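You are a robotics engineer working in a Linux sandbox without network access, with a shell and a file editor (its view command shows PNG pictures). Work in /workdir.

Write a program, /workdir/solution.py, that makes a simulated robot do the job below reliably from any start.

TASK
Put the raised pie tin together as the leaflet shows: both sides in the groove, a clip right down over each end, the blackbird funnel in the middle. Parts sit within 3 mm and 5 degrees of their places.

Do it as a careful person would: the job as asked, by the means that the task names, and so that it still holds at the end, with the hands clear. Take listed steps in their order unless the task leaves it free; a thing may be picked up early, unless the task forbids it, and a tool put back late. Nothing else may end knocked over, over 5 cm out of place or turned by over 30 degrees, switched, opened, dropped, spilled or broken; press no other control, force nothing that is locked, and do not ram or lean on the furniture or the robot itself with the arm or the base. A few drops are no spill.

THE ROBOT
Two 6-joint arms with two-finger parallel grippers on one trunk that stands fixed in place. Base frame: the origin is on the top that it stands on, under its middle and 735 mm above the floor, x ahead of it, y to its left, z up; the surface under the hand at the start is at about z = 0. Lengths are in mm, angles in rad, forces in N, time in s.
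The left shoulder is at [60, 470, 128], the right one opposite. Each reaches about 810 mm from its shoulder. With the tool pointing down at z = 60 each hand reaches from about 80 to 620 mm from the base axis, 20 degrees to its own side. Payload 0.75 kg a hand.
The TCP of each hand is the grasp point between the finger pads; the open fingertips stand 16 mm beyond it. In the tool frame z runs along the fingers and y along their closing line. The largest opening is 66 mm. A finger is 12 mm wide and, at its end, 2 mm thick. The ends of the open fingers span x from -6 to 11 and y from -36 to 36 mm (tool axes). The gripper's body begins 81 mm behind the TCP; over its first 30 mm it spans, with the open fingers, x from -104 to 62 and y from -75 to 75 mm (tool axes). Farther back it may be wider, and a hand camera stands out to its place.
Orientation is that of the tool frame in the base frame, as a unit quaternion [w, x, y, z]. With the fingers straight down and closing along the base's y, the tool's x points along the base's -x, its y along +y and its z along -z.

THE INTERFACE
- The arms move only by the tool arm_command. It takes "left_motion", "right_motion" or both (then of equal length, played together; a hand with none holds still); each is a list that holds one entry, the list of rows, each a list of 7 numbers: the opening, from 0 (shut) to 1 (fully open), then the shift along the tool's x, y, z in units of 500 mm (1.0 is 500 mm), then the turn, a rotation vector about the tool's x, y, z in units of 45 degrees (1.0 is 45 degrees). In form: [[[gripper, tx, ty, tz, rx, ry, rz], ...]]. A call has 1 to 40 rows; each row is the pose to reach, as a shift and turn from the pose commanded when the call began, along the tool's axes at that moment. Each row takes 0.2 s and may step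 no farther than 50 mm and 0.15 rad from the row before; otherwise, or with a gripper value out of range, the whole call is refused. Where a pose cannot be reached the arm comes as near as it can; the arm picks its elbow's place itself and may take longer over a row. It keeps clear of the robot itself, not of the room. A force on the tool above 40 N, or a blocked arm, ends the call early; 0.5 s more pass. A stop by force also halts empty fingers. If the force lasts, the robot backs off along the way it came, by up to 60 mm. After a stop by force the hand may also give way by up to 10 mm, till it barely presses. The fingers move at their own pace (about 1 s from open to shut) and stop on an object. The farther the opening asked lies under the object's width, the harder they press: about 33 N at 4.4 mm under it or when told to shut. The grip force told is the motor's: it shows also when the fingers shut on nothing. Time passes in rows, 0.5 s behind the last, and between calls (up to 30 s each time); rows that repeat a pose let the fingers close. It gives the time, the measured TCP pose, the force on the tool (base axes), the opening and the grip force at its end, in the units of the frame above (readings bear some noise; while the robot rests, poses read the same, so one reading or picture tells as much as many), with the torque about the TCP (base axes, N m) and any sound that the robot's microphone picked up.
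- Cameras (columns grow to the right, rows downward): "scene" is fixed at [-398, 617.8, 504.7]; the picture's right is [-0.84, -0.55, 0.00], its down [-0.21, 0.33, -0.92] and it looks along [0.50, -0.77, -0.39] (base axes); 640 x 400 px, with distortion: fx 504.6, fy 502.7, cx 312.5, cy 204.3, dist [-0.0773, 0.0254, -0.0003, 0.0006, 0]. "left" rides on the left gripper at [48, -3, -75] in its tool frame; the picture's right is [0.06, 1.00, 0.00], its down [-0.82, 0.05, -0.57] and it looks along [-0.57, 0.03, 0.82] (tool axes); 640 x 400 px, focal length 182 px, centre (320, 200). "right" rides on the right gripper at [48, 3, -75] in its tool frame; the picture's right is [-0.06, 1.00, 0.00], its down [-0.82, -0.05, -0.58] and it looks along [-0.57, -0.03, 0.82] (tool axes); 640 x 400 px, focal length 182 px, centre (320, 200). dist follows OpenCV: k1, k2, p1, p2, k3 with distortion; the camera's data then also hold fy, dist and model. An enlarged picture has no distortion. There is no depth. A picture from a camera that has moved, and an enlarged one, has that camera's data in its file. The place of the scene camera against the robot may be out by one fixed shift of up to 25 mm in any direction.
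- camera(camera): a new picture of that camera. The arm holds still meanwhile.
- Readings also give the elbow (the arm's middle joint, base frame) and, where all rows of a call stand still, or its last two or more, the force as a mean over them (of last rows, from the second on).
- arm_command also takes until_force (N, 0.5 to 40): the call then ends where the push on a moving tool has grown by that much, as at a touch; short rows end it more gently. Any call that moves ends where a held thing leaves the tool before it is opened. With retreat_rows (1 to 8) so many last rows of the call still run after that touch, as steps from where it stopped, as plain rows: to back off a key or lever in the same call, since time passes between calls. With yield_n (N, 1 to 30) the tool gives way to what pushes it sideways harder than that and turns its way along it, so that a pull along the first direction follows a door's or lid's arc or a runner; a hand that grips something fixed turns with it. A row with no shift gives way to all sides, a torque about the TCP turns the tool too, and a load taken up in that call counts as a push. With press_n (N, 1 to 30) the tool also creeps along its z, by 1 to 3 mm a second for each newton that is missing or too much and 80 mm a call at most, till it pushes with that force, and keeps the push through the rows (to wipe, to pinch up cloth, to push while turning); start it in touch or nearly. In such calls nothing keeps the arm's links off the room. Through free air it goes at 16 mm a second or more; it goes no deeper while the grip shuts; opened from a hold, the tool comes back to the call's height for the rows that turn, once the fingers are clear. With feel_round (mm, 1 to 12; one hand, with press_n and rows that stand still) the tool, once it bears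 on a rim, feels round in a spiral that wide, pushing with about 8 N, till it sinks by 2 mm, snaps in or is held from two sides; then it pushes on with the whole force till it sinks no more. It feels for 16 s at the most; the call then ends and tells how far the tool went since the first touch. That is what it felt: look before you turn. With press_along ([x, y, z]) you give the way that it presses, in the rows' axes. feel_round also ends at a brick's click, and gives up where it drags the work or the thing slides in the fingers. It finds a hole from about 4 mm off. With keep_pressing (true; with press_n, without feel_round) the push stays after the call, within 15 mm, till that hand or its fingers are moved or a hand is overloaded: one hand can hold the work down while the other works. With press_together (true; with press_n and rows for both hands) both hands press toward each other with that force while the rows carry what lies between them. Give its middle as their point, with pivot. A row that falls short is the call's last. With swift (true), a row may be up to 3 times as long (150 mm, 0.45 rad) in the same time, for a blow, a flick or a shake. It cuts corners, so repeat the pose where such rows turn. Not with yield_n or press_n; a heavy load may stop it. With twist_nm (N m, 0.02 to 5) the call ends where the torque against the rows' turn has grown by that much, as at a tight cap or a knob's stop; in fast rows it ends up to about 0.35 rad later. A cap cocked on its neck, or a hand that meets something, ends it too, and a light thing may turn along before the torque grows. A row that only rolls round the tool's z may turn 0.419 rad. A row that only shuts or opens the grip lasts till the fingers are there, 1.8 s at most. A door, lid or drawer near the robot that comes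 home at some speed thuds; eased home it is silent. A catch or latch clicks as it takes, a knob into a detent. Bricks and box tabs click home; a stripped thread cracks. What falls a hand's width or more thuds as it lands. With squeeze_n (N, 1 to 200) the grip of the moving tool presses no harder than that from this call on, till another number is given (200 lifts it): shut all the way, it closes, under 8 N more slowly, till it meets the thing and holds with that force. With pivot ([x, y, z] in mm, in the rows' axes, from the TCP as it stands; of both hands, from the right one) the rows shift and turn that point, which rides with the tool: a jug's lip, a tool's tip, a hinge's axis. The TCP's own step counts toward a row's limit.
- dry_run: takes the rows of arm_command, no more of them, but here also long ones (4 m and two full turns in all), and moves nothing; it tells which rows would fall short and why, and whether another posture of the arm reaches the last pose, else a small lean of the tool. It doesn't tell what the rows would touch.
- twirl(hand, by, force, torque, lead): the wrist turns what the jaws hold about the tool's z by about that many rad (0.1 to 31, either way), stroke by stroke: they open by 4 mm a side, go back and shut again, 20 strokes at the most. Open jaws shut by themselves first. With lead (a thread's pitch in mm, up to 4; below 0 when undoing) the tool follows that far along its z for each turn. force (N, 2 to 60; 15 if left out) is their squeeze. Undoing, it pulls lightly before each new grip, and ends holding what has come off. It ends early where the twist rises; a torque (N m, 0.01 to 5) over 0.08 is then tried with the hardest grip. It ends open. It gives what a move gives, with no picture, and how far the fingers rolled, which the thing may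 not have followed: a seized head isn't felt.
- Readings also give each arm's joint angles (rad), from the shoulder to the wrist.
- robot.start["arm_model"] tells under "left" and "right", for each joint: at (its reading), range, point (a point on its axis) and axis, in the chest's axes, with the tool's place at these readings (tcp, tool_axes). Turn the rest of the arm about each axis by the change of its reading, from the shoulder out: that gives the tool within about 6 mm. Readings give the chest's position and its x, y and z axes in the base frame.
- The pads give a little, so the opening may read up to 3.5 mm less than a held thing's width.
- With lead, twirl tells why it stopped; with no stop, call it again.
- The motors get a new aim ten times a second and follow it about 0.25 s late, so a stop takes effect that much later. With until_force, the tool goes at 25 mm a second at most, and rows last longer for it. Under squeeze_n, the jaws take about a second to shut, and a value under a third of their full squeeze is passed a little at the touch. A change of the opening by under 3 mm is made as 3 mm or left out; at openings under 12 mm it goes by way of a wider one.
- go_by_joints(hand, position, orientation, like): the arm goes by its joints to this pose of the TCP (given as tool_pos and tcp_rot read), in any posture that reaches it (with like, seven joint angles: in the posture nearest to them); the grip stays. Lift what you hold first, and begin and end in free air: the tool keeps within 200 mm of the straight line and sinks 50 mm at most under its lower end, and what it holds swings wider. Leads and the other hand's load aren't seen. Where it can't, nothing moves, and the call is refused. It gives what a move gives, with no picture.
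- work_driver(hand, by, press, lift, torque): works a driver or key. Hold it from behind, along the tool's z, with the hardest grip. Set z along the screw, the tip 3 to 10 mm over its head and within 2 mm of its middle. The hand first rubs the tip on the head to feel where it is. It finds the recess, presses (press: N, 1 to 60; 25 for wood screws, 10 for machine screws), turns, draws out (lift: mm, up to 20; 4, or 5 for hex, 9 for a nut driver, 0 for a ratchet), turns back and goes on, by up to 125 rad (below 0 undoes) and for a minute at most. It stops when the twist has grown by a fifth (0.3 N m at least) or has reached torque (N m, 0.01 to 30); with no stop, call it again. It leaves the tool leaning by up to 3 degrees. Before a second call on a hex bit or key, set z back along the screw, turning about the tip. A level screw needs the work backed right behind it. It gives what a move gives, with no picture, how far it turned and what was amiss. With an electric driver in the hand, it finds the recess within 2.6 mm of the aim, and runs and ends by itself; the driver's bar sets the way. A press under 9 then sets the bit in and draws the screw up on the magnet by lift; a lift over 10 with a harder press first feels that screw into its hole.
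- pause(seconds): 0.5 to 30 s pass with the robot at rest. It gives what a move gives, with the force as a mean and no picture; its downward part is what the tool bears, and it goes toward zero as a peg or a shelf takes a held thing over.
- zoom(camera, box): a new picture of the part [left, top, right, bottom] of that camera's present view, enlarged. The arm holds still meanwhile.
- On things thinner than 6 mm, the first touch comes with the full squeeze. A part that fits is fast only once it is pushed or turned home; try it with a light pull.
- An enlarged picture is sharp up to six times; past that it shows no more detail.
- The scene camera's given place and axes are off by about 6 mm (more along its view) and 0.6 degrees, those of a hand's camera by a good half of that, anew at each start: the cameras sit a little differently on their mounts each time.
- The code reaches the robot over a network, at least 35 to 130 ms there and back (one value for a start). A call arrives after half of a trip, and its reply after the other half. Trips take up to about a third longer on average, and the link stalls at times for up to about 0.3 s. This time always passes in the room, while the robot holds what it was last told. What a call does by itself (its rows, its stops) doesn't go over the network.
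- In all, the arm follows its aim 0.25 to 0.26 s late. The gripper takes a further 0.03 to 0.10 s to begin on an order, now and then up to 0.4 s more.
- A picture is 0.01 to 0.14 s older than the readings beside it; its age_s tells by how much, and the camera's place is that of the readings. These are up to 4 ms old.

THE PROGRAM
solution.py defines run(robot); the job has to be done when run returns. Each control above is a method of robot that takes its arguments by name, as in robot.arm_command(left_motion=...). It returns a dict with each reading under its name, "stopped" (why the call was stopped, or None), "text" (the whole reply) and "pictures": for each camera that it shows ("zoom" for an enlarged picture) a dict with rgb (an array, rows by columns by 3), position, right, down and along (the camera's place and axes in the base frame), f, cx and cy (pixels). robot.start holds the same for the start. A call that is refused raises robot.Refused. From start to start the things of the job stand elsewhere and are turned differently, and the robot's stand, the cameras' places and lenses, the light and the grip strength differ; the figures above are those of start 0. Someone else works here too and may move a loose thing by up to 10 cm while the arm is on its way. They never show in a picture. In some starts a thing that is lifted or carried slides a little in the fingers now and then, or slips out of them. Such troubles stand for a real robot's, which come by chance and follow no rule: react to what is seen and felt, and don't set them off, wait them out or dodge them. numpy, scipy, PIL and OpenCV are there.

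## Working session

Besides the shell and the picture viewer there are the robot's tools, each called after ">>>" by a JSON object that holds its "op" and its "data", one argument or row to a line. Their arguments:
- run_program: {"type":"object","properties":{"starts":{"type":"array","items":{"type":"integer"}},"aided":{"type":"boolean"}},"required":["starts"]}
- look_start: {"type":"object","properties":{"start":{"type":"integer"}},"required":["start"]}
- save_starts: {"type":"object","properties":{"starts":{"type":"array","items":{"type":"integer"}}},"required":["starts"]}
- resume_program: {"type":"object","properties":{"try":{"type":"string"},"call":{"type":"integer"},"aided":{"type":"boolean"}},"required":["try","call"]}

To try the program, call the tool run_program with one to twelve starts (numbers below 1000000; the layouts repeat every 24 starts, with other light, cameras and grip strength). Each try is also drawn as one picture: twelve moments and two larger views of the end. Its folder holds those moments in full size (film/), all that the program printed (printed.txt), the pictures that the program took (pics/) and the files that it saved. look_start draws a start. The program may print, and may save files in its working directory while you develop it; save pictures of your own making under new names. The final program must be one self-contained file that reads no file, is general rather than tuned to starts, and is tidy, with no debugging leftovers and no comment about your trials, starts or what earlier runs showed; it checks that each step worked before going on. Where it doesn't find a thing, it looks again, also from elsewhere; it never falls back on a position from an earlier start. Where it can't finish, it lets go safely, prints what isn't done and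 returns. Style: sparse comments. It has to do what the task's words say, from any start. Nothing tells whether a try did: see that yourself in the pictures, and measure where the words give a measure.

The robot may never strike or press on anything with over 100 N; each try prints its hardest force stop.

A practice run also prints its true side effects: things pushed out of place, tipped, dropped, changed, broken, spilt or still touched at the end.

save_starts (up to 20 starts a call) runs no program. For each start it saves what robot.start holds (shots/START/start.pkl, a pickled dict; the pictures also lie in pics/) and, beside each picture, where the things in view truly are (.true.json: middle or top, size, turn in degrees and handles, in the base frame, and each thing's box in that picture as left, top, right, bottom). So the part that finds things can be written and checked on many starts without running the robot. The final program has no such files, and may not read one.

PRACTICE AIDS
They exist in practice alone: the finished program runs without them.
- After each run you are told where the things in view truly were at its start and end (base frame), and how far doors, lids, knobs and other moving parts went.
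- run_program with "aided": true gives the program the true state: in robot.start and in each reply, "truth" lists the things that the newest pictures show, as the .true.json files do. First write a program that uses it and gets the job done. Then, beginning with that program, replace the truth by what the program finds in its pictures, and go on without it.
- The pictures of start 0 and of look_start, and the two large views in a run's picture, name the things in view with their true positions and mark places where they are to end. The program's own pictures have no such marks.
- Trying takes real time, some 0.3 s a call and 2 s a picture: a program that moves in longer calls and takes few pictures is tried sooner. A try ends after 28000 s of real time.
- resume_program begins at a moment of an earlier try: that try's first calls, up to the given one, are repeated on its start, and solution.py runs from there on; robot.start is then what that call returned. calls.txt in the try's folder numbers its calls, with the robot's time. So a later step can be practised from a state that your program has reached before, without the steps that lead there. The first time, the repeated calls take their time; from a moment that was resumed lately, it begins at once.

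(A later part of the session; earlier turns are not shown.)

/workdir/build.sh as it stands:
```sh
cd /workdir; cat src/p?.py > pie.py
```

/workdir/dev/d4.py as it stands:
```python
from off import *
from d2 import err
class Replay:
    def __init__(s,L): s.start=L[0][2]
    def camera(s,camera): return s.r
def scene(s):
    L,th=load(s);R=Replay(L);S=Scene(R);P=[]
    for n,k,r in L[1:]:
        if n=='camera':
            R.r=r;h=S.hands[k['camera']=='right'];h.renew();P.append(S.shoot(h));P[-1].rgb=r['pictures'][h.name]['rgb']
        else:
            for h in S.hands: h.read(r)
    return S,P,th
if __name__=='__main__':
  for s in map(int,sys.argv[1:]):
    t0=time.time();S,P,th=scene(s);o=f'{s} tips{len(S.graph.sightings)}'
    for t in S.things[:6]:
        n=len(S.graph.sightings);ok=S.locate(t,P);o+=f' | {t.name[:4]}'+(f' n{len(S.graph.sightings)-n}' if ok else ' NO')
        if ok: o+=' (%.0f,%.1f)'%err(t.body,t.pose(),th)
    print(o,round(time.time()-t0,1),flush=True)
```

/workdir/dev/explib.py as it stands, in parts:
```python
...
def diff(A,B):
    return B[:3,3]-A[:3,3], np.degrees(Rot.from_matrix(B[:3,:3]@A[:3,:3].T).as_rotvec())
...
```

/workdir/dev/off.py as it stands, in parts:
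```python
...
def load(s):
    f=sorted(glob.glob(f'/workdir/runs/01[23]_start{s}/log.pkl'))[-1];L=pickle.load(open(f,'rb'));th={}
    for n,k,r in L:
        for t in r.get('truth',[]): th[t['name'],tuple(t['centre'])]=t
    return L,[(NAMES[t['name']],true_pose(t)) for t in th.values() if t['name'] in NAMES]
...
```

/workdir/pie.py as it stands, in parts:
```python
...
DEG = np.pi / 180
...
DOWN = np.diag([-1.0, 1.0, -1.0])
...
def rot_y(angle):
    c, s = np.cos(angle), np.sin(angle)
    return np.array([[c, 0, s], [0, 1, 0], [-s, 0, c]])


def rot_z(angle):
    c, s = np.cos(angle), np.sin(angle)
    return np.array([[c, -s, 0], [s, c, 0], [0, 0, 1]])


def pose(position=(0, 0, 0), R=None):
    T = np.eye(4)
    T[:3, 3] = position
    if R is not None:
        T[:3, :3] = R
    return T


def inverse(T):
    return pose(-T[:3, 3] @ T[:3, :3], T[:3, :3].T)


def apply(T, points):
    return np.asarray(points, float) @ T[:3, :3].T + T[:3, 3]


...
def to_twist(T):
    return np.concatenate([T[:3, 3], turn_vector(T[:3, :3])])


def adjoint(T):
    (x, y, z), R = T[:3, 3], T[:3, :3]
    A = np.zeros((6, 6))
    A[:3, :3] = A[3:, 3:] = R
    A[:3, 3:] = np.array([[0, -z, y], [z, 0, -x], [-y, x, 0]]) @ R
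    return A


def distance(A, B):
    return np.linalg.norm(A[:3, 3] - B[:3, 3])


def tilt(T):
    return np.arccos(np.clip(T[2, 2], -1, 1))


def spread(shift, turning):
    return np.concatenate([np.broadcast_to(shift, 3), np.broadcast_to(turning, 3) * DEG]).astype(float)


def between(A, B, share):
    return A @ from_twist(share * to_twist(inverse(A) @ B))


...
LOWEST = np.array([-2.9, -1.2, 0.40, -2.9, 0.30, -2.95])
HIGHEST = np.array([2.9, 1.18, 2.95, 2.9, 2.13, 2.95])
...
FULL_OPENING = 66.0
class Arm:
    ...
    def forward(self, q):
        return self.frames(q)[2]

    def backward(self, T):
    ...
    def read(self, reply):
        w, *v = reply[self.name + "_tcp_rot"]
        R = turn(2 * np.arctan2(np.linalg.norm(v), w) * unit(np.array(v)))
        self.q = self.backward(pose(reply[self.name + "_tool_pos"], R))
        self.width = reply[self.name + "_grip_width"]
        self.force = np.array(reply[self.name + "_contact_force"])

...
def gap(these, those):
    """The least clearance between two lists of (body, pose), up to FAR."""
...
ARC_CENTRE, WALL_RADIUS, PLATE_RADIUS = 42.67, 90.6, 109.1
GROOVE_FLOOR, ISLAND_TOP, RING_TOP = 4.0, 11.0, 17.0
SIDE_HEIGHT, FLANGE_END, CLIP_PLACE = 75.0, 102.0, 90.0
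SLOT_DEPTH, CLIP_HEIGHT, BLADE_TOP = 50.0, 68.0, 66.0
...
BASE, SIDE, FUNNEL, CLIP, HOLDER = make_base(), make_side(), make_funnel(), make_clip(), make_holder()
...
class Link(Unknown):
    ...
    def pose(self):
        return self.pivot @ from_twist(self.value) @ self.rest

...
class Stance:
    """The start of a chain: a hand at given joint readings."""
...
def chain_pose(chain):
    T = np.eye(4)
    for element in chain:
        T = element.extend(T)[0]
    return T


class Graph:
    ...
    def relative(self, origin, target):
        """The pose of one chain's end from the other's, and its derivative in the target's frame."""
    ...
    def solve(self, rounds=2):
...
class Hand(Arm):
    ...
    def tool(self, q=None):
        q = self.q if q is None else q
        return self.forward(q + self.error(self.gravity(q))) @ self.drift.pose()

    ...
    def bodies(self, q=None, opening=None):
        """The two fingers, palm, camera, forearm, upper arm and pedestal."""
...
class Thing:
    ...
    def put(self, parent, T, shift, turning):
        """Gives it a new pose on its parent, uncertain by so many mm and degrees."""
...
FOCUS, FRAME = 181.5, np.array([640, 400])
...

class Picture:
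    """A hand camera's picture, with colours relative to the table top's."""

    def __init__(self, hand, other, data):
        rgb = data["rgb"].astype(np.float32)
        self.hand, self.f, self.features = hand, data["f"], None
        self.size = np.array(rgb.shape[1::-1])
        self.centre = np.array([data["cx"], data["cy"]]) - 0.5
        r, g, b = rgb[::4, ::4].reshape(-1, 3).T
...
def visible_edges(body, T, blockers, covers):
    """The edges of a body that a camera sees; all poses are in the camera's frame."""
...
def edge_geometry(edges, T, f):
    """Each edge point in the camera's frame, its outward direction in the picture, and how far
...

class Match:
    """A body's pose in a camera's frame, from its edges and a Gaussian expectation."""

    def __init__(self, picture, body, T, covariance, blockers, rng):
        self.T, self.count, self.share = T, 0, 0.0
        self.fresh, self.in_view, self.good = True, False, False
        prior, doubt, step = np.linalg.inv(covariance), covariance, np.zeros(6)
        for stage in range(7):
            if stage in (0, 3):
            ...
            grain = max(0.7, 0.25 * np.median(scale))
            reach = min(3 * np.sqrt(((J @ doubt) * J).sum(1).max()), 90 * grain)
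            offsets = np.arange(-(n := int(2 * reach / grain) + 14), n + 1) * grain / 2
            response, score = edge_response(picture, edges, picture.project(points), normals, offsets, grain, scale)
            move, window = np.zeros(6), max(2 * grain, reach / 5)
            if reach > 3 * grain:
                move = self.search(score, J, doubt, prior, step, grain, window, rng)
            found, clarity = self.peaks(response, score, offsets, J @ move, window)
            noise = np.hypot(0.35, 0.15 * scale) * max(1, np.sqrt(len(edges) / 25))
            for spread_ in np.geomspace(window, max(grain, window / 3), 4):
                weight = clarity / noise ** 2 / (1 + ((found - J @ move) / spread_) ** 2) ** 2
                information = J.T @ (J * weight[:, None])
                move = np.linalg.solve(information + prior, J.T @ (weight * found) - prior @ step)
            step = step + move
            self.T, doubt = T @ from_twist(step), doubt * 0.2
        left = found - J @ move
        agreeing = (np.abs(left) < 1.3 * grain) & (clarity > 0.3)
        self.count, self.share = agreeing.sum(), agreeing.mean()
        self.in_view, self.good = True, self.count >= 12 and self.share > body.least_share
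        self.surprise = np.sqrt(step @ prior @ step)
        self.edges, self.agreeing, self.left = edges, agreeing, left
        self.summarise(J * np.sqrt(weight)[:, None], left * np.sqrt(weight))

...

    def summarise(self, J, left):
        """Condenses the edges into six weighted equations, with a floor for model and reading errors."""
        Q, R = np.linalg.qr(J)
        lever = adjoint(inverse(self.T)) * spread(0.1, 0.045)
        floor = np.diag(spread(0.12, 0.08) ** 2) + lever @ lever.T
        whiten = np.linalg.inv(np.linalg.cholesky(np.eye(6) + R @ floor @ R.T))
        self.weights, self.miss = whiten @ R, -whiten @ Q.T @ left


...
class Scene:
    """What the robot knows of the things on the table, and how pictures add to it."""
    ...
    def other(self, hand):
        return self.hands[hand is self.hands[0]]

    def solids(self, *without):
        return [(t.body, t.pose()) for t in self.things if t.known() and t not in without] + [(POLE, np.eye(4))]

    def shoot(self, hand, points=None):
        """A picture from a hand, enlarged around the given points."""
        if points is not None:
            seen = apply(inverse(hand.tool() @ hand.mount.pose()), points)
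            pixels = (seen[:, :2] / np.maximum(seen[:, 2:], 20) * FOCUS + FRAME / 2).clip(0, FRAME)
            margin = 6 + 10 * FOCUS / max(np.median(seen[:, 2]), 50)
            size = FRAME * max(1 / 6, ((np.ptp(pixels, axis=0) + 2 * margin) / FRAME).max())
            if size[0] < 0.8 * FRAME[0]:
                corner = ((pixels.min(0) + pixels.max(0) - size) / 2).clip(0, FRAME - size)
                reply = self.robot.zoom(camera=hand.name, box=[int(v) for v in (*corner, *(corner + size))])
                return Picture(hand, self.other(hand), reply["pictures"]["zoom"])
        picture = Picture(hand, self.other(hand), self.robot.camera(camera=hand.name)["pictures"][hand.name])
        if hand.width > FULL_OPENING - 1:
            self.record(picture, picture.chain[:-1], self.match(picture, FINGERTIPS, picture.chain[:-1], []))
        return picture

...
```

```bash
cd /workdir; grep -h -o '"name": "leaflet", "centre": [^]]*], "size": [^]]*], "yaw": [-0-9.]*' shots/8/pics/*.true.json; python - <<'E'
def sub(f,a,b):
    s=open(f).read();assert a in s,(f,a);open(f,'w').write(s.replace(a,b))
s=open('src/p4.py').read()
i=s.index('    def summarise(');s=s[:i].rstrip()+'\n'
s=s.replace('''        self.summarise(J * np.sqrt(weight)[:, None], left * np.sqrt(weight))''','''        self.weights, self.miss = condense(J, left, weight, self.T)''')
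s=s.replace('''            noise = np.hypot(0.35, 0.15 * scale) * max(1, np.sqrt(len(edges) / 25))
''','')
s=s.replace('''            for spread_ in np.geomspace(window, max(grain, window / 3), 4):
                weight = clarity / noise ** 2 / (1 + ((found - J @ move) / spread_) ** 2) ** 2''','''            for width in np.geomspace(window, max(grain, window / 3), 4):
                weight = clarity * edge_weights(scale) / (1 + ((found - J @ move) / width) ** 2) ** 2''')
s=s.replace('''class Match:''','''def edge_weights(scale):
    return 1 / (0.35 ** 2 + (0.15 * scale) ** 2) / max(1, len(scale) / 25)


def condense(J, misses, weights, T):
    """Turns many edges into six weighted equations, with a floor for model and reading errors."""
    Q, R = np.linalg.qr(J * np.sqrt(weights)[:, None])
    lever = adjoint(inverse(T)) * spread(0.1, 0.045)
    floor = np.diag(spread(0.12, 0.08) ** 2) + lever @ lever.T
    whiten = np.linalg.inv(np.linalg.cholesky(np.eye(6) + R @ floor @ R.T))
    return whiten @ R, -whiten @ Q.T @ (misses * np.sqrt(weights))


class Match:''')
s=s.replace('''class Picture:''','''def framing(points):
    """The part of a hand camera's view that holds these points, given in its frame, with a margin."""
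    pixels = (points[:, :2] / np.maximum(points[:, 2:], 20) * FOCUS + FRAME / 2).clip(0, FRAME)
    margin = 6 + 10 * FOCUS / max(np.median(points[:, 2]), 50)
    size = FRAME * np.clip(((np.ptp(pixels, axis=0) + 2 * margin) / FRAME).max(), 1 / 6, 1)
    return ((pixels.min(0) + pixels.max(0) - size) / 2).clip(0, FRAME - size), size


class Picture:''')
open('src/p4.py','w').write(s)
s=open('src/p6.py').read()
a=s.index("            seen = apply(inverse(hand.tool()");b=s.index("                reply = self.robot.zoom")
s=s[:a]+'''            corner, size = framing(apply(inverse(hand.tool() @ hand.mount.pose()), points))
            if size[0] < 0.8 * FRAME[0]:
'''+s[b:]
open('src/p6.py','w').write(s)
E
cat > src/p7.py <<'E'


# ---------------------------------------------------------------- planning

ROOM = np.array([[-200, -620, 0], [590, 620, 1000]])
ROOF = 130.0
TRAVEL_GAP = 18.0


def raised(T, height):
    return pose(height * Z) @ T


def backed(T, height=ROOF):
    """A tool pose drawn back along its fingers till their tips are at this height."""
    return T @ pose(min(0, (apply(T, 16 * Z)[2] - height) / max(-T[2, 2], 0.5)) * Z)


def stance(hand, position, yaw, pitch):
    """Joints for a pose that is mirrored between the hands; angles in degrees."""
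    R = rot_z(-hand.side * yaw * DEG) @ rot_y(pitch * DEG) @ DOWN
    return hand.backward(pose(np.multiply(position, [1, hand.side, 1]), R))


def home(hand):
    return stance(hand, (270, 400, 230), 10, 0)


def straight(hand, start, goal):
    """Joints along a straight move of the tool, or None."""
    count = int(distance(start, goal) / 12 + np.linalg.norm(to_twist(inverse(start) @ goal)[3:]) / 0.1) + 1
    path = [hand.joints(between(start, goal, (k + 1) / count)) for k in range(count)]
    return None if any(q is None for q in path) or np.abs(np.diff(path, axis=0)).max(initial=0) > 0.6 else path


class Space:
    """The room that a hand has, with what it holds."""

    def __init__(self, scene, hand, without=(), alone=False):
        self.hand, self.rng = hand, scene.rng
        self.solids = scene.solids(hand.held, *without)
        self.other = scene.other(hand).bodies()[-1 if alone else 0:]
        self.load = [(hand.held.body, hand.held.link.pose())] if hand.held else []

    def clearance(self, q, opening=None, floor=0.0):
        parts = self.hand.bodies(q, opening)
        front = parts[:4] + [(body, parts[2][1] @ T) for body, T in self.load]
        points = np.vstack([apply(T, body.corners) for body, T in front + parts[4:5]])
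        return min((points - ROOM[0] - floor * Z).min(), (ROOM[1] - points).min(), gap(front, parts[5:]) - 8,
                   gap(front + parts[4:6], self.other) - 15, gap(front + parts[4:6], self.solids))

    def allows(self, path, floor):
        """Whether a path keeps its distance, which may be less only near its ends."""
        ends = [(self.hand.forward(q), self.clearance(q, floor=floor)) for q in (path[0], path[-1])]
        for k in self.rng.permutation(len(path)):
            T = self.hand.forward(path[k])
            needed = min(TRAVEL_GAP, *(clear - 2 + 0.15 * distance(T, end) for end, clear in ends))
            if self.clearance(path[k], floor=floor) < needed:
                return False
        return True

    def detours(self, start, goal, count):
        """The direct way through joint space, then ever longer random ones."""
        ways = [[start, goal]]
        for k in range(count):
            shift = self.rng.normal(0, 0.08 + 0.5 * k / count, 6)
            shares = ([0.5], [0.15, 0.85], [0.3], [0.7])[k % 4]
            ways.append([start, *((start + s * (goal - start) + shift).clip(LOWEST, HIGHEST) for s in shares), goal])
        for way in sorted(ways, key=lambda w: np.linalg.norm(np.diff(w, axis=0) * [3, 3, 3, 1, 1, 1], axis=1).sum()):
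            steps = [int(np.abs(b - a) @ [18, 14, 10, 4, 6, 4]) + 1 for a, b in zip(way, way[1:])]
            yield np.vstack([start] + [np.linspace(a, b, n + 1)[1:] for a, b, n in zip(way, way[1:], steps)])

    def route(self, goal, count=300):
        """A path that stays above everything loose, or None."""
        floor = 0 if self.load else ROOF - TRAVEL_GAP - 5
        return next((path for path in self.detours(self.hand.q, goal, count) if self.allows(path, floor)), None)

    def level(self, q, height):
        """Joints near q that hold the load upright at this height."""
        held = self.load[0][1]
        T = self.hand.tool(q) @ held
        upright = rot_z(np.arctan2(T[1, 0] - T[0, 1], T[0, 0] + T[1, 1]))
        return self.hand.joints(pose([*T[:2, 3], height], upright) @ inverse(held))

    def carry(self, goal):
        """Legs of a path that keeps the load upright and as low as it can go, or None."""
        hand, start = self.hand, self.hand.q
        lowest = max((hand.tool(q) @ self.load[0][1])[2, 3] for q in (start, goal))
        for height, count in ((lowest, 100), (max(lowest + 25, 110), 20), (max(lowest + 50, 138), 60)):
            for way in self.detours(start, goal, count):
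                path = [self.level(q, height) for q in way]
                if any(q is None for q in path) or np.abs(np.diff(path, axis=0)).max() > 0.5:
                    continue
                legs = [straight(hand, hand.tool(), hand.tool(path[0])), path,
                        straight(hand, hand.tool(path[-1]), hand.tool(goal))]
                if all(legs) and self.allows([start] + sum(legs, []), 0):
                    return legs
        path = self.route(goal)
        return None if path is None else [path]


class Handling:
    """How one kind of part is taken and where it belongs on the base."""

    def __init__(self, grips, leans, places, hover, lift, openings, aside=0.0):
        self.grasps = [(pose(point, rot_z(yaw * DEG) @ DOWN @ rot_y(lean * DEG)), cost + (lean / 25) ** 2)
                       for point, yaw, cost in grips for lean in np.unique([leans, np.negative(leans)])]
        self.places, self.hover, self.lift, self.aside = places, hover, lift, aside
        self.approach, self.release = openings

    def staging(self, place):
        return raised(place, self.hover) @ pose(self.aside * Y)


def wall_point(angle):
    return WALL_RADIUS * rot_z(angle * DEG) @ Y + [0, -ARC_CENTRE, SIDE_HEIGHT - 3]


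def turned(position):
    return [pose(position, rot_z(angle)) for angle in (0, np.pi)]


# Each place lists the poses that fill it.
HANDLING = {
    FUNNEL: Handling([((0, 0, 38), yaw, 0) for yaw in range(0, 360, 15)], (0, 10, 20, 30, 40),
                     [turned(ISLAND_TOP * Z)], hover=16, lift=26, openings=(58, 52)),
    SIDE: Handling([(wall_point(a), a + flip, abs(a) / 10) for a in (0, -15, 15, -30, 30) for flip in (0, 180)],
                   (0, 8, 16, 24, 32), [[T] for T in turned(GROOVE_FLOOR * Z)],
                   hover=19, lift=23, openings=(28, 14), aside=25),
    CLIP: Handling([((0, 0, 61), yaw, 0) for yaw in (0, 180)] + [((0, 0, 70), yaw, 1) for yaw in (90, 270)],
                   (0, 8, 16, 24, 30, 36, 42),
                   [turned((x, 0, GROOVE_FLOOR + SIDE_HEIGHT - SLOT_DEPTH)) for x in (-CLIP_PLACE, CLIP_PLACE)],
                   hover=60, lift=66, openings=(36, 30)),
}


def plan_transfer(scene, things, places):
    """The best (hand, thing, grasp, place) for one of the things and one of the poses on the base."""
    handling, options = HANDLING[things[0].body], []

    def solved(hand, poses):
        joints = [hand.joints(T) for T in poses]
        return None if any(q is None for q in joints) or np.abs(np.diff(joints, axis=0)).max() > 1.5 else joints

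    for hand, (grasp, cost) in itertools.product(scene.hands, handling.grasps):
        sources = [(thing, solved(hand, [backed(T @ grasp), T @ grasp, raised(T @ grasp, handling.lift)]))
                   for thing in things for T in [thing.pose()]]
        targets = [(place, solved(hand, [backed(T @ grasp), T @ grasp, raised(T @ grasp, handling.hover),
                                         handling.staging(T) @ grasp]))
                   for place in places for T in [scene.base.pose() @ place]]
        for (thing, take), (place, give) in itertools.product(sources, targets):
            if take and give:
                slack = min((np.array(take + give) - LOWEST).min(), (HIGHEST - np.array(take + give)).min())
                total = cost + 0.4 / (slack + 0.1) + 0.2 * np.abs(take[1] - give[1]) @ [4, 2, 2, 1, 1, 1]
                options.append((total, hand, thing, grasp, place, take, give))
    best, least = None, np.inf
    for total, hand, thing, grasp, place, take, give in sorted(options, key=lambda option: option[0]):
        if total > least:
            break
        space = Space(scene, hand, [thing], alone=True)
        clear = min(space.clearance(take[0], FULL_OPENING) - 5, *(space.clearance(q, handling.approach) for q in take[1:]))
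        if clear > 3:
            tight = min(space.clearance(q, handling.release) for q in give)
            total += 12 / clear + 6 / (max(tight, 0) + 1)
            if tight > 0.5 and total < least:
                best, least = (hand, thing, grasp, place), total
    return best


def doubt(covariance, points):
    """The largest standard deviation among a body's points."""
    moves = np.array([adjoint(pose(-point))[:3] for point in points])
    return np.sqrt(np.einsum("nij,jk,nik->n", moves, covariance, moves).max())


def viewpoints(scene, hand, target):
    """Joints from which a hand's camera looks at the target, between its fingers or past them."""
    yield hand.q
    for azimuth, slope, reach, slant in itertools.product(range(0, 360, 20), (22, 35, 50), (230, 330, 450), (12, 45)):
        heading = rot_z((azimuth + scene.rng.uniform(0, 20)) * DEG)
        eye = target - reach * heading @ rot_y(slope * DEG) @ X
        R = heading @ rot_y((slope + slant - 90) * DEG) @ DOWN
        q = hand.joints(pose(eye - R @ hand.mount.pose()[:3, 3], R))
        if q is not None:
            yield q


def foresee(scene, hand, q, things, focus):
    """The equations that a picture from these joints should give."""
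    chain = [Stance(hand, q), hand.drift, hand.mount]
    to_camera = inverse(chain_pose(chain))
    corner, size = framing(apply(to_camera, focus))
    f, rows = FOCUS * FRAME[0] / size[0], [np.zeros((1, len(scene.graph.covariance)))]
    robot = hand.bodies(q)[:2] + scene.other(hand).bodies()

    def covers(points):
        pixels = points[:, :2] / np.maximum(points[:, 2:], 1) * FOCUS + FRAME / 2 - corner
        return ((pixels > 0) & (pixels < size)).all(1)

    for thing in things:
        T, slopes = scene.graph.relative(chain, thing.chain())
        edges = visible_edges(thing.body, T, [(b, to_camera @ B) for b, B in robot + scene.solids(thing)], covers)
        if len(edges) >= 20:
            points, _, J = edge_geometry(edges, T, f)
            rows.append(condense(J, np.zeros(len(J)), 0.6 * edge_weights(f / points[:, 2]), T)[0] @ slopes)
    return np.vstack(rows)


def plan_view(scene, hand, origin, thing, points, things, focus, avoid=()):
    """A path to where a picture tells most about the thing's points, as seen from the origin."""
    space, graph, options = Space(scene, hand), scene.graph, []
    J = graph.relative(origin.chain(), thing.chain())[1]
    spread_out = graph.covariance @ J.T
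    for q in viewpoints(scene, hand, focus.mean(0)):
        fresh = all(distance(hand.forward(q), hand.forward(old)) > 50 for old in avoid)
        if fresh and space.clearance(q, floor=ROOF - 25) > 22:
            H = foresee(scene, hand, q, things, focus)
            gained = H @ spread_out
            left = J @ spread_out - gained.T @ np.linalg.solve(H @ graph.covariance @ H.T + np.eye(len(H)), gained)
            options.append((doubt(left, points) * (1 + 0.03 * np.abs(q - hand.q).sum()), q))
    for _, q in sorted(options, key=lambda option: option[0])[:6]:
        path = space.route(q, 40)
        if path is not None:
            return path
    return None
E
sh build.sh; cat > dev/d6.py <<'E'
from off import *
import pie
from d4 import Replay
def truescene(s):
    L,th=load(s);S=Scene(Replay(L));th=list(th)
    for t in S.things:
        for k,(b,T) in enumerate(th):
            if b is t.body: t.put(None,T,.5,.5);del th[k];break
    for h in S.hands: h.q=home(h)
    return S
def desc(g): return f"{np.arcsin(np.clip(g[2,0],-1,1))/DEG:.0f}"
if __name__=='__main__':
  for s in map(int,sys.argv[1:]):
    S=truescene(s);o=f'{s-24:2}';t0=time.time()
    for body in (FUNNEL,SIDE,CLIP):
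        hd=HANDLING[body];things=[t for t in S.things if t.body is body];places=list(hd.places)
        while things:
            p=plan_transfer(S,things,sum(places,[]))
            if p is None: o+=f' | {things[0].name} NONE';break
            h,t,g,pl=p;things.remove(t);places=[P for P in places if not any(x is pl for x in P)]
            for x in S.hands: x.q=home(x);x.width=66
            r=Space(S,h).route(h.joints(backed(t.pose()@g)))
            h.q=h.joints(raised(t.pose()@g,hd.lift));h.width=10;h.held=t;t.put(h,inverse(g),1,1)
            c=Space(S,h).carry(h.joints(hd.staging(S.base.pose()@pl)@g))
            o+=f' | {t.name[:2]} {h.name[0]} l{desc(g)} '+(f'x{g[0,3]:.0f} ' if body is SIDE and abs(g[0,3])>1 else '')+('F ' if body is CLIP and g[2,3]>65 else '')+('NOROUTE ' if r is None else '')+('NOCARRY' if c is None else 'J' if len(c)==1 else f'h{(h.tool(c[1][0])@inverse(g))[2,3]:.0f}')
            h.held=None;t.put(S.base,pl,1,1)
    print(o,round(time.time()-t0),flush=True)
E
cd dev; (python d6.py $(seq 24 35) > /tmp/a.txt 2>&1 & python d6.py $(seq 36 47) > /tmp/b.txt 2>&1; wait); cat /tmp/a.txt /tmp/b.txt
```

```text
 0 | fu l l-10 h110 | si r l-8 h23 | si l l-8 J | cl r l0 h90 | cl r l8 J 23
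 1 | fu l l-10 h110 | si r l0 h138 | si l l-32 x45 J | cl r l8 h90 | cl r l16 h89 21
 2 | fu l l10 h110 | si l l-8 h24 | si r l8 J | cl r l0 h90 | cl r l8 h90 15
 3 | fu l l-10 J | si r l-8 h24 | si l l-8 x23 NOCARRY | cl r l0 h89 | cl r l-16 h114 22
 4 | fu l l0 h110 | si r l-8 J | si l l16 x45 J | cl r l0 h89 | cl r l24 h89 22
 5 | fu l l10 h110 | si l l-8 h23 | si r l24 J | cl r l0 h90 | cl r l36 h114 21
 6 | fu r l10 h110 | si r l8 h110 | si l l8 h24 | cl r l0 h114 | cl r l16 h90 16
 7 | fu l l-10 h110 | si r l0 h138 | si l l-8 J | cl r l0 h89 | cl r l-16 h115 23
 8 | fu r l0 h110 | si r l8 h24 | si l l0 NOCARRY | cl l l8 h114 | cl l l8 h90 21
 9 | fu r l0 h110 | si r l0 h110 | si l l-8 J | cl r l8 h90 | cl r l-8 h89 17
10 | fu l l10 h110 | si l l0 h110 | si r l-8 J | cl r l0 h90 | cl r l-24 h115 21
11 | fu l l0 h110 | si l l-8 h138 | si r l16 J | cl r l0 h90 | cl r l0 h114 23
12 | fu l l10 h110 | si r l-8 h110 | si l l16 J | cl r l0 h90 | cl r l-16 h114 21
13 | fu l l10 h110 | si r l0 h110 | si l l-8 x-23 J | cl r l0 h90 | cl r l8 J 22
14 | fu l l10 h110 | si r l0 NOCARRY | si l l24 J | cl r l0 h89 | cl r l0 h115 25
15 | fu l l0 h110 | si r l0 h24 | si l l16 x23 J | cl r l0 h89 | cl r l-8 h114 18
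16 | fu l l10 h110 | si l l0 h110 | si r l0 J | cl r l0 h90 | cl r l0 J 24
17 | fu l l10 h110 | si l l-8 h24 | si r l-16 x-23 J | cl r l0 h89 | cl l l30 h115 20
18 | fu l l0 h110 | si l l-8 h138 | si r l-16 J | cl r l0 h90 | cl r l-8 h115 22
19 | fu l l0 h110 | si l l0 h23 | si r l16 h23 | cl r l0 h90 | cl r l24 h89 12
20 | fu r l0 h110 | si l l0 h110 | si r l16 x23 J | cl r l0 h89 | cl r l16 h115 22
21 | fu l l10 h110 | si r l-8 h110 | si l l-16 x23 J | cl r l0 h90 | cl r l0 h114 21
22 | fu l l0 h138 | si l l0 h110 | si r l-8 x-23 NOCARRY | cl r l0 h90 | cl r l-16 h115 23
23 | fu l l10 h110 | si l l8 h110 | si r l-16 J | cl r l0 h90 | cl l l42 h140 21
```

```bash
cd /workdir; python - <<'E'
def sub(f,a,b):
    s=open(f).read();assert a in s,(f,a);open(f,'w').write(s.replace(a,b))
sub('src/p7.py','''        for height, count in ((lowest, 100), (max(lowest + 25, 110), 20), (max(lowest + 50, 138), 60)):''','''        for height, count in ((max(lowest, 36), 100), (105, 30), (138, 60)):''')
E
sh build.sh; cd dev; (python d6.py $(seq 24 35) > /tmp/a.txt 2>&1 & python d6.py $(seq 36 47) > /tmp/b.txt 2>&1; wait); cat /tmp/a.txt /tmp/b.txt
```

```text
 0 | fu l l-10 h36 | si r l-8 h36 | si l l-8 h36 | cl r l0 h90 | cl r l8 J 13
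 1 | fu l l-10 h36 | si r l0 h138 | si l l-32 x45 J | cl r l8 h90 | cl r l16 h89 23
 2 | fu l l10 h36 | si l l-8 h36 | si r l8 h36 | cl r l0 h105 | cl r l8 h90 11
 3 | fu l l-10 h36 | si r l-8 h36 | si l l-8 x23 NOCARRY | cl r l0 h89 | cl r l-16 h105 21
 4 | fu l l0 h36 | si r l-8 J | si l l16 x45 J | cl r l0 h89 | cl r l24 h89 23
 5 | fu l l10 h36 | si l l-8 h36 | si r l24 h36 | cl r l0 h105 | cl r l36 h105 13
 6 | fu r l10 h36 | si r l8 h36 | si l l8 h36 | cl r l0 h90 | cl r l16 h90 8
 7 | fu l l-10 h36 | si r l0 h138 | si l l-8 h36 | cl r l0 h89 | cl r l-16 h105 15
 8 | fu r l0 h36 | si r l8 h36 | si l l0 h36 | cl l l8 h89 | cl l l8 h90 8
 9 | fu r l0 h36 | si r l0 h36 | si l l-8 h36 | cl r l8 h90 | cl r l-8 h89 9
10 | fu l l10 h36 | si l l0 h36 | si r l-8 J | cl r l0 h90 | cl r l-24 h105 20
11 | fu l l0 h36 | si l l-8 J | si r l16 J | cl r l0 h90 | cl r l0 h105 26
12 | fu l l10 h36 | si r l-8 h36 | si l l16 J | cl r l0 h90 | cl r l-16 h105 17
13 | fu l l10 h36 | si r l0 h138 | si l l-8 x-23 h36 | cl r l0 h90 | cl r l8 J 19
14 | fu l l10 h36 | si r l0 J | si l l24 h36 | cl r l0 h89 | cl r l0 h105 17
15 | fu l l0 h36 | si r l0 h36 | si l l16 x23 J | cl r l0 h89 | cl r l-8 h105 16
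16 | fu l l10 h36 | si l l0 h36 | si r l0 h36 | cl r l0 h90 | cl r l0 J 16
17 | fu l l10 h36 | si l l-8 h36 | si r l-16 x-23 NOCARRY | cl r l0 h89 | cl l l30 h90 16
18 | fu l l0 h36 | si l l-8 h36 | si r l-16 h36 | cl r l0 h90 | cl r l-8 h105 11
19 | fu l l0 h36 | si l l0 h36 | si r l16 h36 | cl r l0 h90 | cl r l24 h105 9
20 | fu r l0 h36 | si l l0 h36 | si r l16 x23 J | cl r l0 h89 | cl r l16 h105 21
21 | fu l l10 h36 | si r l-8 h36 | si l l-16 x23 NOCARRY | cl r l0 h105 | cl r l0 h105 23
22 | fu l l0 h105 | si l l0 h36 | si r l-8 x-23 NOCARRY | cl r l0 h90 | cl r l-16 h105 20
23 | fu l l10 h36 | si l l8 h36 | si r l-16 J | cl r l0 h90 | cl l l42 h105 15
```

```bash
cd /workdir; python - <<'E'
s=open('src/p7.py').read()
a=s.index("    def detours(");b=s.index("class Handling")
s=s[:a]+'''    def detours(self, start, goal, scale, count):
        """The direct way, then ever longer random ones, in steps of about a twentieth of the scale."""
        ways = [np.array([start, goal])]
        for k in range(count):
            shares = np.array(([0.5], [0.15, 0.85], [0.25], [0.75])[k % 4])[:, None]
            shift = self.rng.normal(0, 0.05 + 0.3 * k / count, len(start)) * scale
            ways.append(np.vstack([start, start + shares * (goal - start) + shift, goal]))
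        for way in sorted(ways, key=lambda w: np.linalg.norm(np.diff(w, axis=0) / (scale + 1e-9), axis=1).sum()):
            steps = (20 * np.linalg.norm(np.diff(way, axis=0) / (scale + 1e-9), axis=1)).astype(int) + 1
            yield np.vstack([start] + [np.linspace(a, b, n + 1)[1:] for a, b, n in zip(way, way[1:], steps)])

    def route(self, goal, count=300):
        """A path that stays above everything loose, or None."""
        floor = 0 if self.load else ROOF - TRAVEL_GAP - 5
        for path in self.detours(self.hand.q, goal, np.array([1, 1.2, 1.6, 3, 2.5, 4]), count):
            if self.allows(path := path.clip(LOWEST, HIGHEST), floor):
                return path
        return None

    def carry(self, goal):
        """Legs of a path that keeps the load upright and as low as it can go, or None."""
        hand, grasp = self.hand, inverse(self.load[0][1])
        ends = [hand.tool(q) @ self.load[0][1] for q in (hand.q, goal)]
        start, end = (np.array([*T[:2, 3], heading(T)]) for T in ends)
        rolled = goal - hand.q
        end[2] += 2 * np.pi * round((rolled[0] - rolled[5] + start[2] - end[2]) / (2 * np.pi))
        for height, count in ((max(36, ends[0][2, 3], ends[1][2, 3]), 150), (105, 40), (138, 80)):
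            for way in self.detours(start, end, np.array([400, 400, 4]), count):
                path = reachable(hand, (pose([x, y, height], rot_z(yaw)) @ grasp for x, y, yaw in way))
                legs = path and [straight(hand, hand.tool(), hand.tool(path[0])), path,
                                 straight(hand, hand.tool(path[-1]), hand.tool(goal))]
                if legs and all(legs) and self.allows([hand.q] + sum(legs, []), 0):
                    return legs
        path = self.route(goal)
        return None if path is None else [path]


'''+s[b:]
a=s.index("def straight(");b=s.index("class Space")
s=s[:a]+'''def heading(T):
    return np.arctan2(T[1, 0] - T[0, 1], T[0, 0] + T[1, 1])


def reachable(hand, poses, jump=0.6):
    """Joints for a row of tool poses, or None if one is out of reach or the wrist flips."""
    path = []
    for T in poses:
        path.append(hand.joints(T))
        if path[-1] is None or np.abs(path[-1] - path[-2:][0]).max() > jump:
            return None
    return path


def straight(hand, start, goal):
    count = int(distance(start, goal) / 12 + np.linalg.norm(to_twist(inverse(start) @ goal)[3:]) / 0.1) + 1
    return reachable(hand, (between(start, goal, (k + 1) / count) for k in range(count)))


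'''+s[b:]
a=s.index("    def solved(");b=s.index("    for hand, (grasp, cost)")
s=s[:a].rstrip()+'\n'+s[b:]
s=s.replace('''solved(hand, [backed(T @ grasp), T @ grasp, raised(T @ grasp, handling.lift)]))''','''reachable(hand, [backed(T @ grasp), T @ grasp, raised(T @ grasp, handling.lift)], 1.5))''')
s=s.replace('''solved(hand, [backed(T @ grasp), T @ grasp, raised(T @ grasp, handling.hover),
                                         handling.staging(T) @ grasp]))''','''reachable(hand, [backed(T @ grasp), T @ grasp, raised(T @ grasp, handling.hover),
                                            raised(handling.staging(T) @ grasp, 14)], 1.5))''')
s=s.replace("heading = rot_z((az","facing = rot_z((az").replace("reach * heading @","reach * facing @").replace("R = heading @","R = facing @")
open('src/p7.py','w').write(s)
E
sh build.sh; cd dev; (python d6.py $(seq 24 35) > /tmp/a.txt 2>&1 & python d6.py $(seq 36 47) > /tmp/b.txt 2>&1; wait); cat /tmp/a.txt /tmp/b.txt
```

```text
 0 | fu l l-10 h36 | si r l-8 h36 | si l l-8 h36 | cl r l0 h105 | cl r l8 J 14
 1 | fu l l-10 h36 | si r l0 h36 | si l l-32 x45 J | cl r l8 h90 | cl r l16 h89 18
 2 | fu l l10 h105 | si l l-8 h36 | si r l8 h36 | cl r l8 h89 | cl r l8 h90 11
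 3 | fu l l-10 h36 | si r l-8 h36 | si l l-8 x23 NOCARRY | cl r l0 h89 | cl r l-16 h105 18
 4 | fu l l0 h36 | si r l-8 J | si l l16 x45 J | cl r l0 h89 | cl r l24 h105 20
 5 | fu l l10 h36 | si l l-8 h36 | si r l24 h36 | cl r l-8 h89 | cl r l36 h105 10
 6 | fu r l10 h36 | si r l8 h36 | si l l8 h36 | cl r l0 h90 | cl r l16 h90 8
 7 | fu l l-10 h36 | si r l0 h36 | si l l-8 h36 | cl r l0 h89 | cl r l-16 h105 11
 8 | fu r l0 h36 | si r l8 h36 | si l l0 h36 | cl l l8 h89 | cl l l16 h90 7
 9 | fu r l0 h36 | si r l0 h36 | si l l-8 h36 | cl r l8 h90 | cl r l-8 h89 7
10 | fu l l10 h36 | si l l0 h36 | si r l-8 J | cl r l0 h90 | cl r l-24 h105 17
11 | fu l l0 h36 | si l l-8 h36 | si r l16 J | cl r l0 h90 | cl r l0 h105 18
12 | fu l l10 h36 | si r l-8 h36 | si l l16 NOCARRY | cl r l0 h90 | cl r l-16 h105 18
13 | fu l l10 h36 | si r l0 h105 | si l l-8 x-23 h36 | cl r l0 h90 | cl r l8 J 16
14 | fu l l10 h36 | si r l0 J | si l l16 x23 h36 | cl r l0 h89 | cl r l0 h105 15
15 | fu l l0 h36 | si r l0 h36 | si l l16 x23 h36 | cl r l0 h89 | cl r l-8 h105 9
16 | fu l l10 h36 | si l l0 h36 | si r l0 h36 | cl r l0 h90 | cl r l0 h89 9
17 | fu l l10 h36 | si l l-8 h36 | si r l-16 x-23 J | cl r l0 h89 | cl l l30 h105 16
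18 | fu l l0 h36 | si l l-8 h36 | si r l-16 h36 | cl r l0 h90 | cl r l-8 h105 10
19 | fu l l0 h36 | si l l0 h36 | si r l16 h36 | cl r l0 h90 | cl r l24 h89 7
20 | fu r l0 h36 | si l l0 h36 | si r l16 x23 h36 | cl r l0 h89 | cl r l16 h105 12
21 | fu l l10 h36 | si r l-8 h36 | si l l-16 x23 h36 | cl r l0 h90 | cl r l0 h105 8
22 | fu l l0 h105 | si l l0 h36 | si r l-8 x-23 NOCARRY | cl r l0 h90 | cl r l-16 h105 20
23 | fu l l10 h36 | si l l8 h36 | si r l-16 x-23 J | cl r l-8 h90 | cl l l42 h105 15
```

```bash
cd /workdir/dev; cat > d7.py <<'E'
from d6 import *
for s in map(int,sys.argv[1:]):
    S=truescene(s+24)
    for body in (FUNNEL,SIDE,CLIP):
        hd=HANDLING[body];things=[t for t in S.things if t.body is body];places=list(hd.places)
        while things:
            h,t,g,pl=plan_transfer(S,things,sum(places,[]));things.remove(t);places=[P for P in places if not any(x is pl for x in P)]
            for x in S.hands: x.q=home(x);x.width=66
            h.q=h.joints(raised(t.pose()@g,hd.lift));h.width=10;h.held=t;t.put(h,inverse(g),1,1)
            sp=Space(S,h);goal=h.joints(hd.staging(S.base.pose()@pl)@g)
            n=[0];al=sp.allows
            def f(p,fl): n[0]+=1;return al(p,fl)
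            sp.allows=f;c=sp.carry(goal)
            if c is None or len(c)==1:
                e=[h.tool(q)@inverse(g) for q in(h.q,goal)]
                print(s,t.name,h.name,'checks',n[0],h.q,goal,[(T[:2,3].round(),round(heading(T)/DEG)) for T in e],'ends',round(sp.clearance(h.q)),round(sp.clearance(goal)))
            h.held=None;t.put(S.base,pl,1,1)
E
(python d7.py 0 1 3 4 10 > /tmp/a.txt 2>&1 & python d7.py 11 12 14 22 23 > /tmp/b.txt 2>&1; wait); cat /tmp/a.txt /tmp/b.txt
```

```text
1 side left checks 432 [-0.45 -0.36  2.52 -0.4   1.41  2.48] [-1.55  0.49  1.41  0.36  0.76 -0.69] [(array([141., 288.]), 51), (array([179., -93.]), 149)] ends 13 12
3 side left checks 541 [-0.8  -0.08  2.13  0.09  1.2  -2.49] [-1.52  0.21  1.76 -0.04  1.04  0.29] [(array([219., 289.]), -70), (array([118.,  23.]), 92)] ends 24 12
4 side right checks 224 [ 0.92  0.07  1.94 -0.06  0.99  0.39] [ 1.43  0.76  0.85 -0.1   1.44  0.83] [(array([ 323., -216.]), 32), (array([187.,  51.]), 35)] ends 24 12
4 side left checks 323 [-0.85 -0.49  2.52 -0.12  1.37 -0.4 ] [-1.41  0.65  1.06  0.28  1.41  1.6 ] [(array([ 88., 316.]), 7), (array([215.,  11.]), -145)] ends -1 12
10 side right checks 417 [ 0.65 -0.25  2.31  0.1   0.97 -0.69] [ 1.41  0.62  1.1  -0.02  1.29  0.14] [(array([ 312., -306.]), 74), (array([195.,  56.]), 73)] ends 24 12
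11 side right checks 542 [ 0.5  -0.01  2.07  0.12  1.34  0.4 ] [1.07 0.54 1.25 0.26 1.23 1.97] [(array([ 291., -367.]), 3), (array([230., -14.]), -56)] ends 23 12
12 side left checks 549 [-1.38 -0.41  2.46  0.17  1.32  0.58] [-1.46  0.62  1.12 -0.01  1.68 -0.05] [(array([165., 300.]), 64), (array([156.,  16.]), 99)] ends 22 12
22 side right checks 550 [ 0.8  -0.02  2.06 -0.11  1.19  2.33] [ 1.45  0.13  1.86  0.09  1.03 -0.66] [(array([ 239., -283.]), -100), (array([132., -43.]), 103)] ends 23 12
23 side right checks 344 [ 0.86 -0.29  2.37  0.14  0.81 -0.46] [ 1.45  0.69  0.99  0.    1.18 -0.02] [(array([ 280., -247.]), 56), (array([180., 123.]), 69)] ends 23 12
```

```bash
cd /workdir; python - <<'E'
s=open('src/p7.py').read()
a=s.index("    def allows(");b=s.index("class Handling")
s=s[:a]+'''    def test(self, goal, floor):
        """A test of joints for their distance from things, which may be less near the start and the goal."""
        ends = [(self.hand.forward(q), self.clearance(q, floor=floor)) for q in (self.hand.q, goal)]

        def free(q):
            return q is not None and self.clearance(q, floor=floor) >= min(
                TRAVEL_GAP, *(clear - 2 + 0.1 * distance(self.hand.forward(q), end) for end, clear in ends))
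        return free

    def route(self, goal, rounds=150):
        """A path that stays above everything loose, or None."""
        free = self.test(goal, 0 if self.load else ROOF - TRAVEL_GAP - 5)
        return find_way(self.hand.q, goal, np.array([1, 1.2, 1.6, 3, 2.5, 4]), rounds, self.rng,
                        lambda q: np.array_equal(q, q.clip(LOWEST - 0.05, HIGHEST + 0.05)) and free(q))

    def carry(self, goal):
        """A path that keeps the load upright, and low if it can, or None."""
        hand, grasp, free = self.hand, inverse(self.load[0][1]), self.test(goal, 0)
        ends = [hand.tool(q) @ self.load[0][1] for q in (hand.q, goal)]
        start, end = (np.array([*T[:3, 3], heading(T)]) for T in ends)
        rolled = goal - hand.q
        end[3] += 2 * np.pi * round((rolled[0] - rolled[5] + start[3] - end[3]) / (2 * np.pi))

        def joints(state):
            return hand.joints(pose(state[:3], rot_z(state[3])) @ grasp)

        for headroom in (20, 135):
            way = find_way(start, end, np.array([400, 400, 250, 4]), 150, self.rng,
                           lambda state: free(joints(state)), {2: (36, max(start[2], end[2], 30) + headroom)})
            if way is not None:
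                return [joints(state) for state in way[:-1]] + [goal]
        return self.route(goal)


'''+s[b:]
s=s.replace('''class Space:''','''def find_way(start, goal, scale, rounds, rng, free, bounds=None):
    """Free states from start to goal, by two random trees and short cuts, or None."""
    low, high = np.minimum(start, goal) - 0.45 * scale, np.maximum(start, goal) + 0.45 * scale
    for axis, limits in (bounds or {}).items():
        low[axis], high[axis] = limits

    def leg(a, b):
        return list(np.linspace(a, b, int(20 * np.linalg.norm((b - a) / scale)) + 2)[1:])

    def grow(tree, target):
        way = min(tree, key=lambda way: np.linalg.norm((way[-1] - target) / scale))
        tree.append(way + list(itertools.takewhile(free, leg(way[-1], target))))
        return tree[-1][-1]

    trees = [[[start]], [[goal]]]
    for k in range(rounds):
        reached = grow(trees[k % 2], rng.uniform(low, high) if k else goal)
        if np.array_equal(grow(trees[1 - k % 2], reached), reached):
            way = trees[0][-1] + trees[1][-1][-2::-1]
            for _ in range(40 if k else 0):
                a, b = np.sort(rng.choice(len(way), 2, replace=False))
                if all(free(state) for state in leg(way[a], way[b])[:-1]):
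                    way[a + 1:b + 1] = leg(way[a], way[b])
            return way
    return None


class Space:''')
open('src/p7.py','w').write(s)
s=open('dev/d6.py').read()
s=s.replace("""'J' if len(c)==1 else f'h{(h.tool(c[1][0])@inverse(g))[2,3]:.0f}')""","""f'h{max((h.tool(q)@inverse(g))[2,3] for q in c):.0f} n{len(c)}'+('J' if max(tilt(h.tool(q)@inverse(g)) for q in c)>.02 else ''))""")
open('dev/d6.py','w').write(s)
E
sh build.sh; cd dev; (python d6.py $(seq 24 35) > /tmp/a.txt 2>&1 & python d6.py $(seq 36 47) > /tmp/b.txt 2>&1; wait); cat /tmp/a.txt /tmp/b.txt
```

```text
 0 | fu l l-10 h29 n20 | si r l-8 h24 n22 | si l l-8 h30 n20 | cl r l0 h90 n11 | cl r l8 h96 n26 6
 1 | fu l l-10 h30 n19 | si r l0 h38 n22 | si l l-32 x45 h110 n43 | cl r l8 h90 n14 | cl r l16 h90 n22 9
 2 | fu l l10 h40 n24 | si l l-8 h25 n11 | si r l8 h31 n19 | cl r l8 h89 n13 | cl r l8 h101 n23 6
 3 | fu l l-10 h31 n13 | si r l-8 h31 n15 | si l l-8 x23 h37 n32 | cl r l0 h91 n10 | cl r l-16 h99 n27 9
 4 | fu l l0 h29 n14 | si r l-8 h159 n35 | si l l16 x45 h44 n38 | cl r l0 h89 n11 | cl r l24 h89 n28 11
 5 | fu l l10 h31 n20 | si l l-8 h24 n15 | si r l24 h28 n25 | cl r l-8 h89 n20 | cl r l36 h90 n27 7
 6 | fu r l10 h30 n12 | si r l8 h24 n16 | si l l8 h25 n14 | cl r l0 h90 n14 | cl r l16 h90 n18 8
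 7 | fu l l-10 h30 n17 | si r l0 h39 n23 | si l l-8 h29 n26 | cl r l0 h89 n7 | cl r l-16 h98 n24 7
 8 | fu r l0 h30 n18 | si r l8 h26 n16 | si l l0 h30 n26 | cl l l8 h89 n16 | cl l l16 h90 n16 8
 9 | fu r l0 h30 n13 | si r l0 h27 n15 | si l l-8 h28 n18 | cl r l8 h90 n14 | cl r l-8 h90 n20 8
10 | fu l l10 h30 n13 | si l l0 h31 n21 | si r l-8 h172 n31J | cl r l0 h90 n10 | cl r l-24 h129 n29 12
11 | fu l l0 h31 n17 | si l l-8 h38 n23 | si r l16 h116 n29 | cl r l0 h89 n12 | cl r l0 h99 n19 11
12 | fu l l10 h31 n20 | si r l-8 h30 n19 | si l l16 h30 n19 | cl r l0 h90 n12 | cl r l-16 h90 n17 7
13 | fu l l10 h30 n14 | si r l0 h40 n33 | si l l-8 x-23 h31 n25 | cl r l0 h91 n9 | cl r l8 h90 n27 7
14 | fu l l10 h31 n16 | si r l0 h38 n31 | si l l16 x23 h31 n20 | cl r l0 h89 n11 | cl r l0 h101 n34 6
15 | fu l l0 h30 n12 | si r l0 h29 n16 | si l l16 x23 h31 n24 | cl r l0 h90 n9 | cl r l-8 h95 n39 6
16 | fu l l10 h30 n22 | si l l0 h40 n22 | si r l0 h29 n21 | cl r l0 h90 n12 | cl r l0 h91 n22 9
17 | fu l l10 h30 n16 | si l l-8 h27 n21 | si r l-16 x-23 h74 n51 | cl r l0 h90 n10 | cl l l30 h90 n29 9
18 | fu l l0 h30 n19 | si l l-8 h45 n33 | si r l-16 h28 n25 | cl r l0 h90 n9 | cl r l-8 h91 n32 8
19 | fu l l0 h29 n13 | si l l0 h28 n9 | si r l16 h24 n18 | cl r l0 h90 n13 | cl r l24 h89 n24 7
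20 | fu r l0 h30 n17 | si l l0 h31 n19 | si r l16 x23 h25 n28 | cl r l0 h89 n14 | cl r l16 h97 n30 8
21 | fu l l10 h30 n13 | si r l-8 h32 n27 | si l l-16 x23 h30 n23 | cl r l0 h90 n12 | cl r l0 h91 n19 7
22 | fu l l0 h46 n32 | si l l0 h33 n16 | si r l-8 x-23 h45 n43 | cl r l0 h90 n11 | cl r l-16 h96 n15 9
23 | fu l l10 h29 n18 | si l l8 h34 n21 | si r l-16 x-23 h38 n31 | cl r l-8 h90 n12 | cl l l42 h95 n43 8
```

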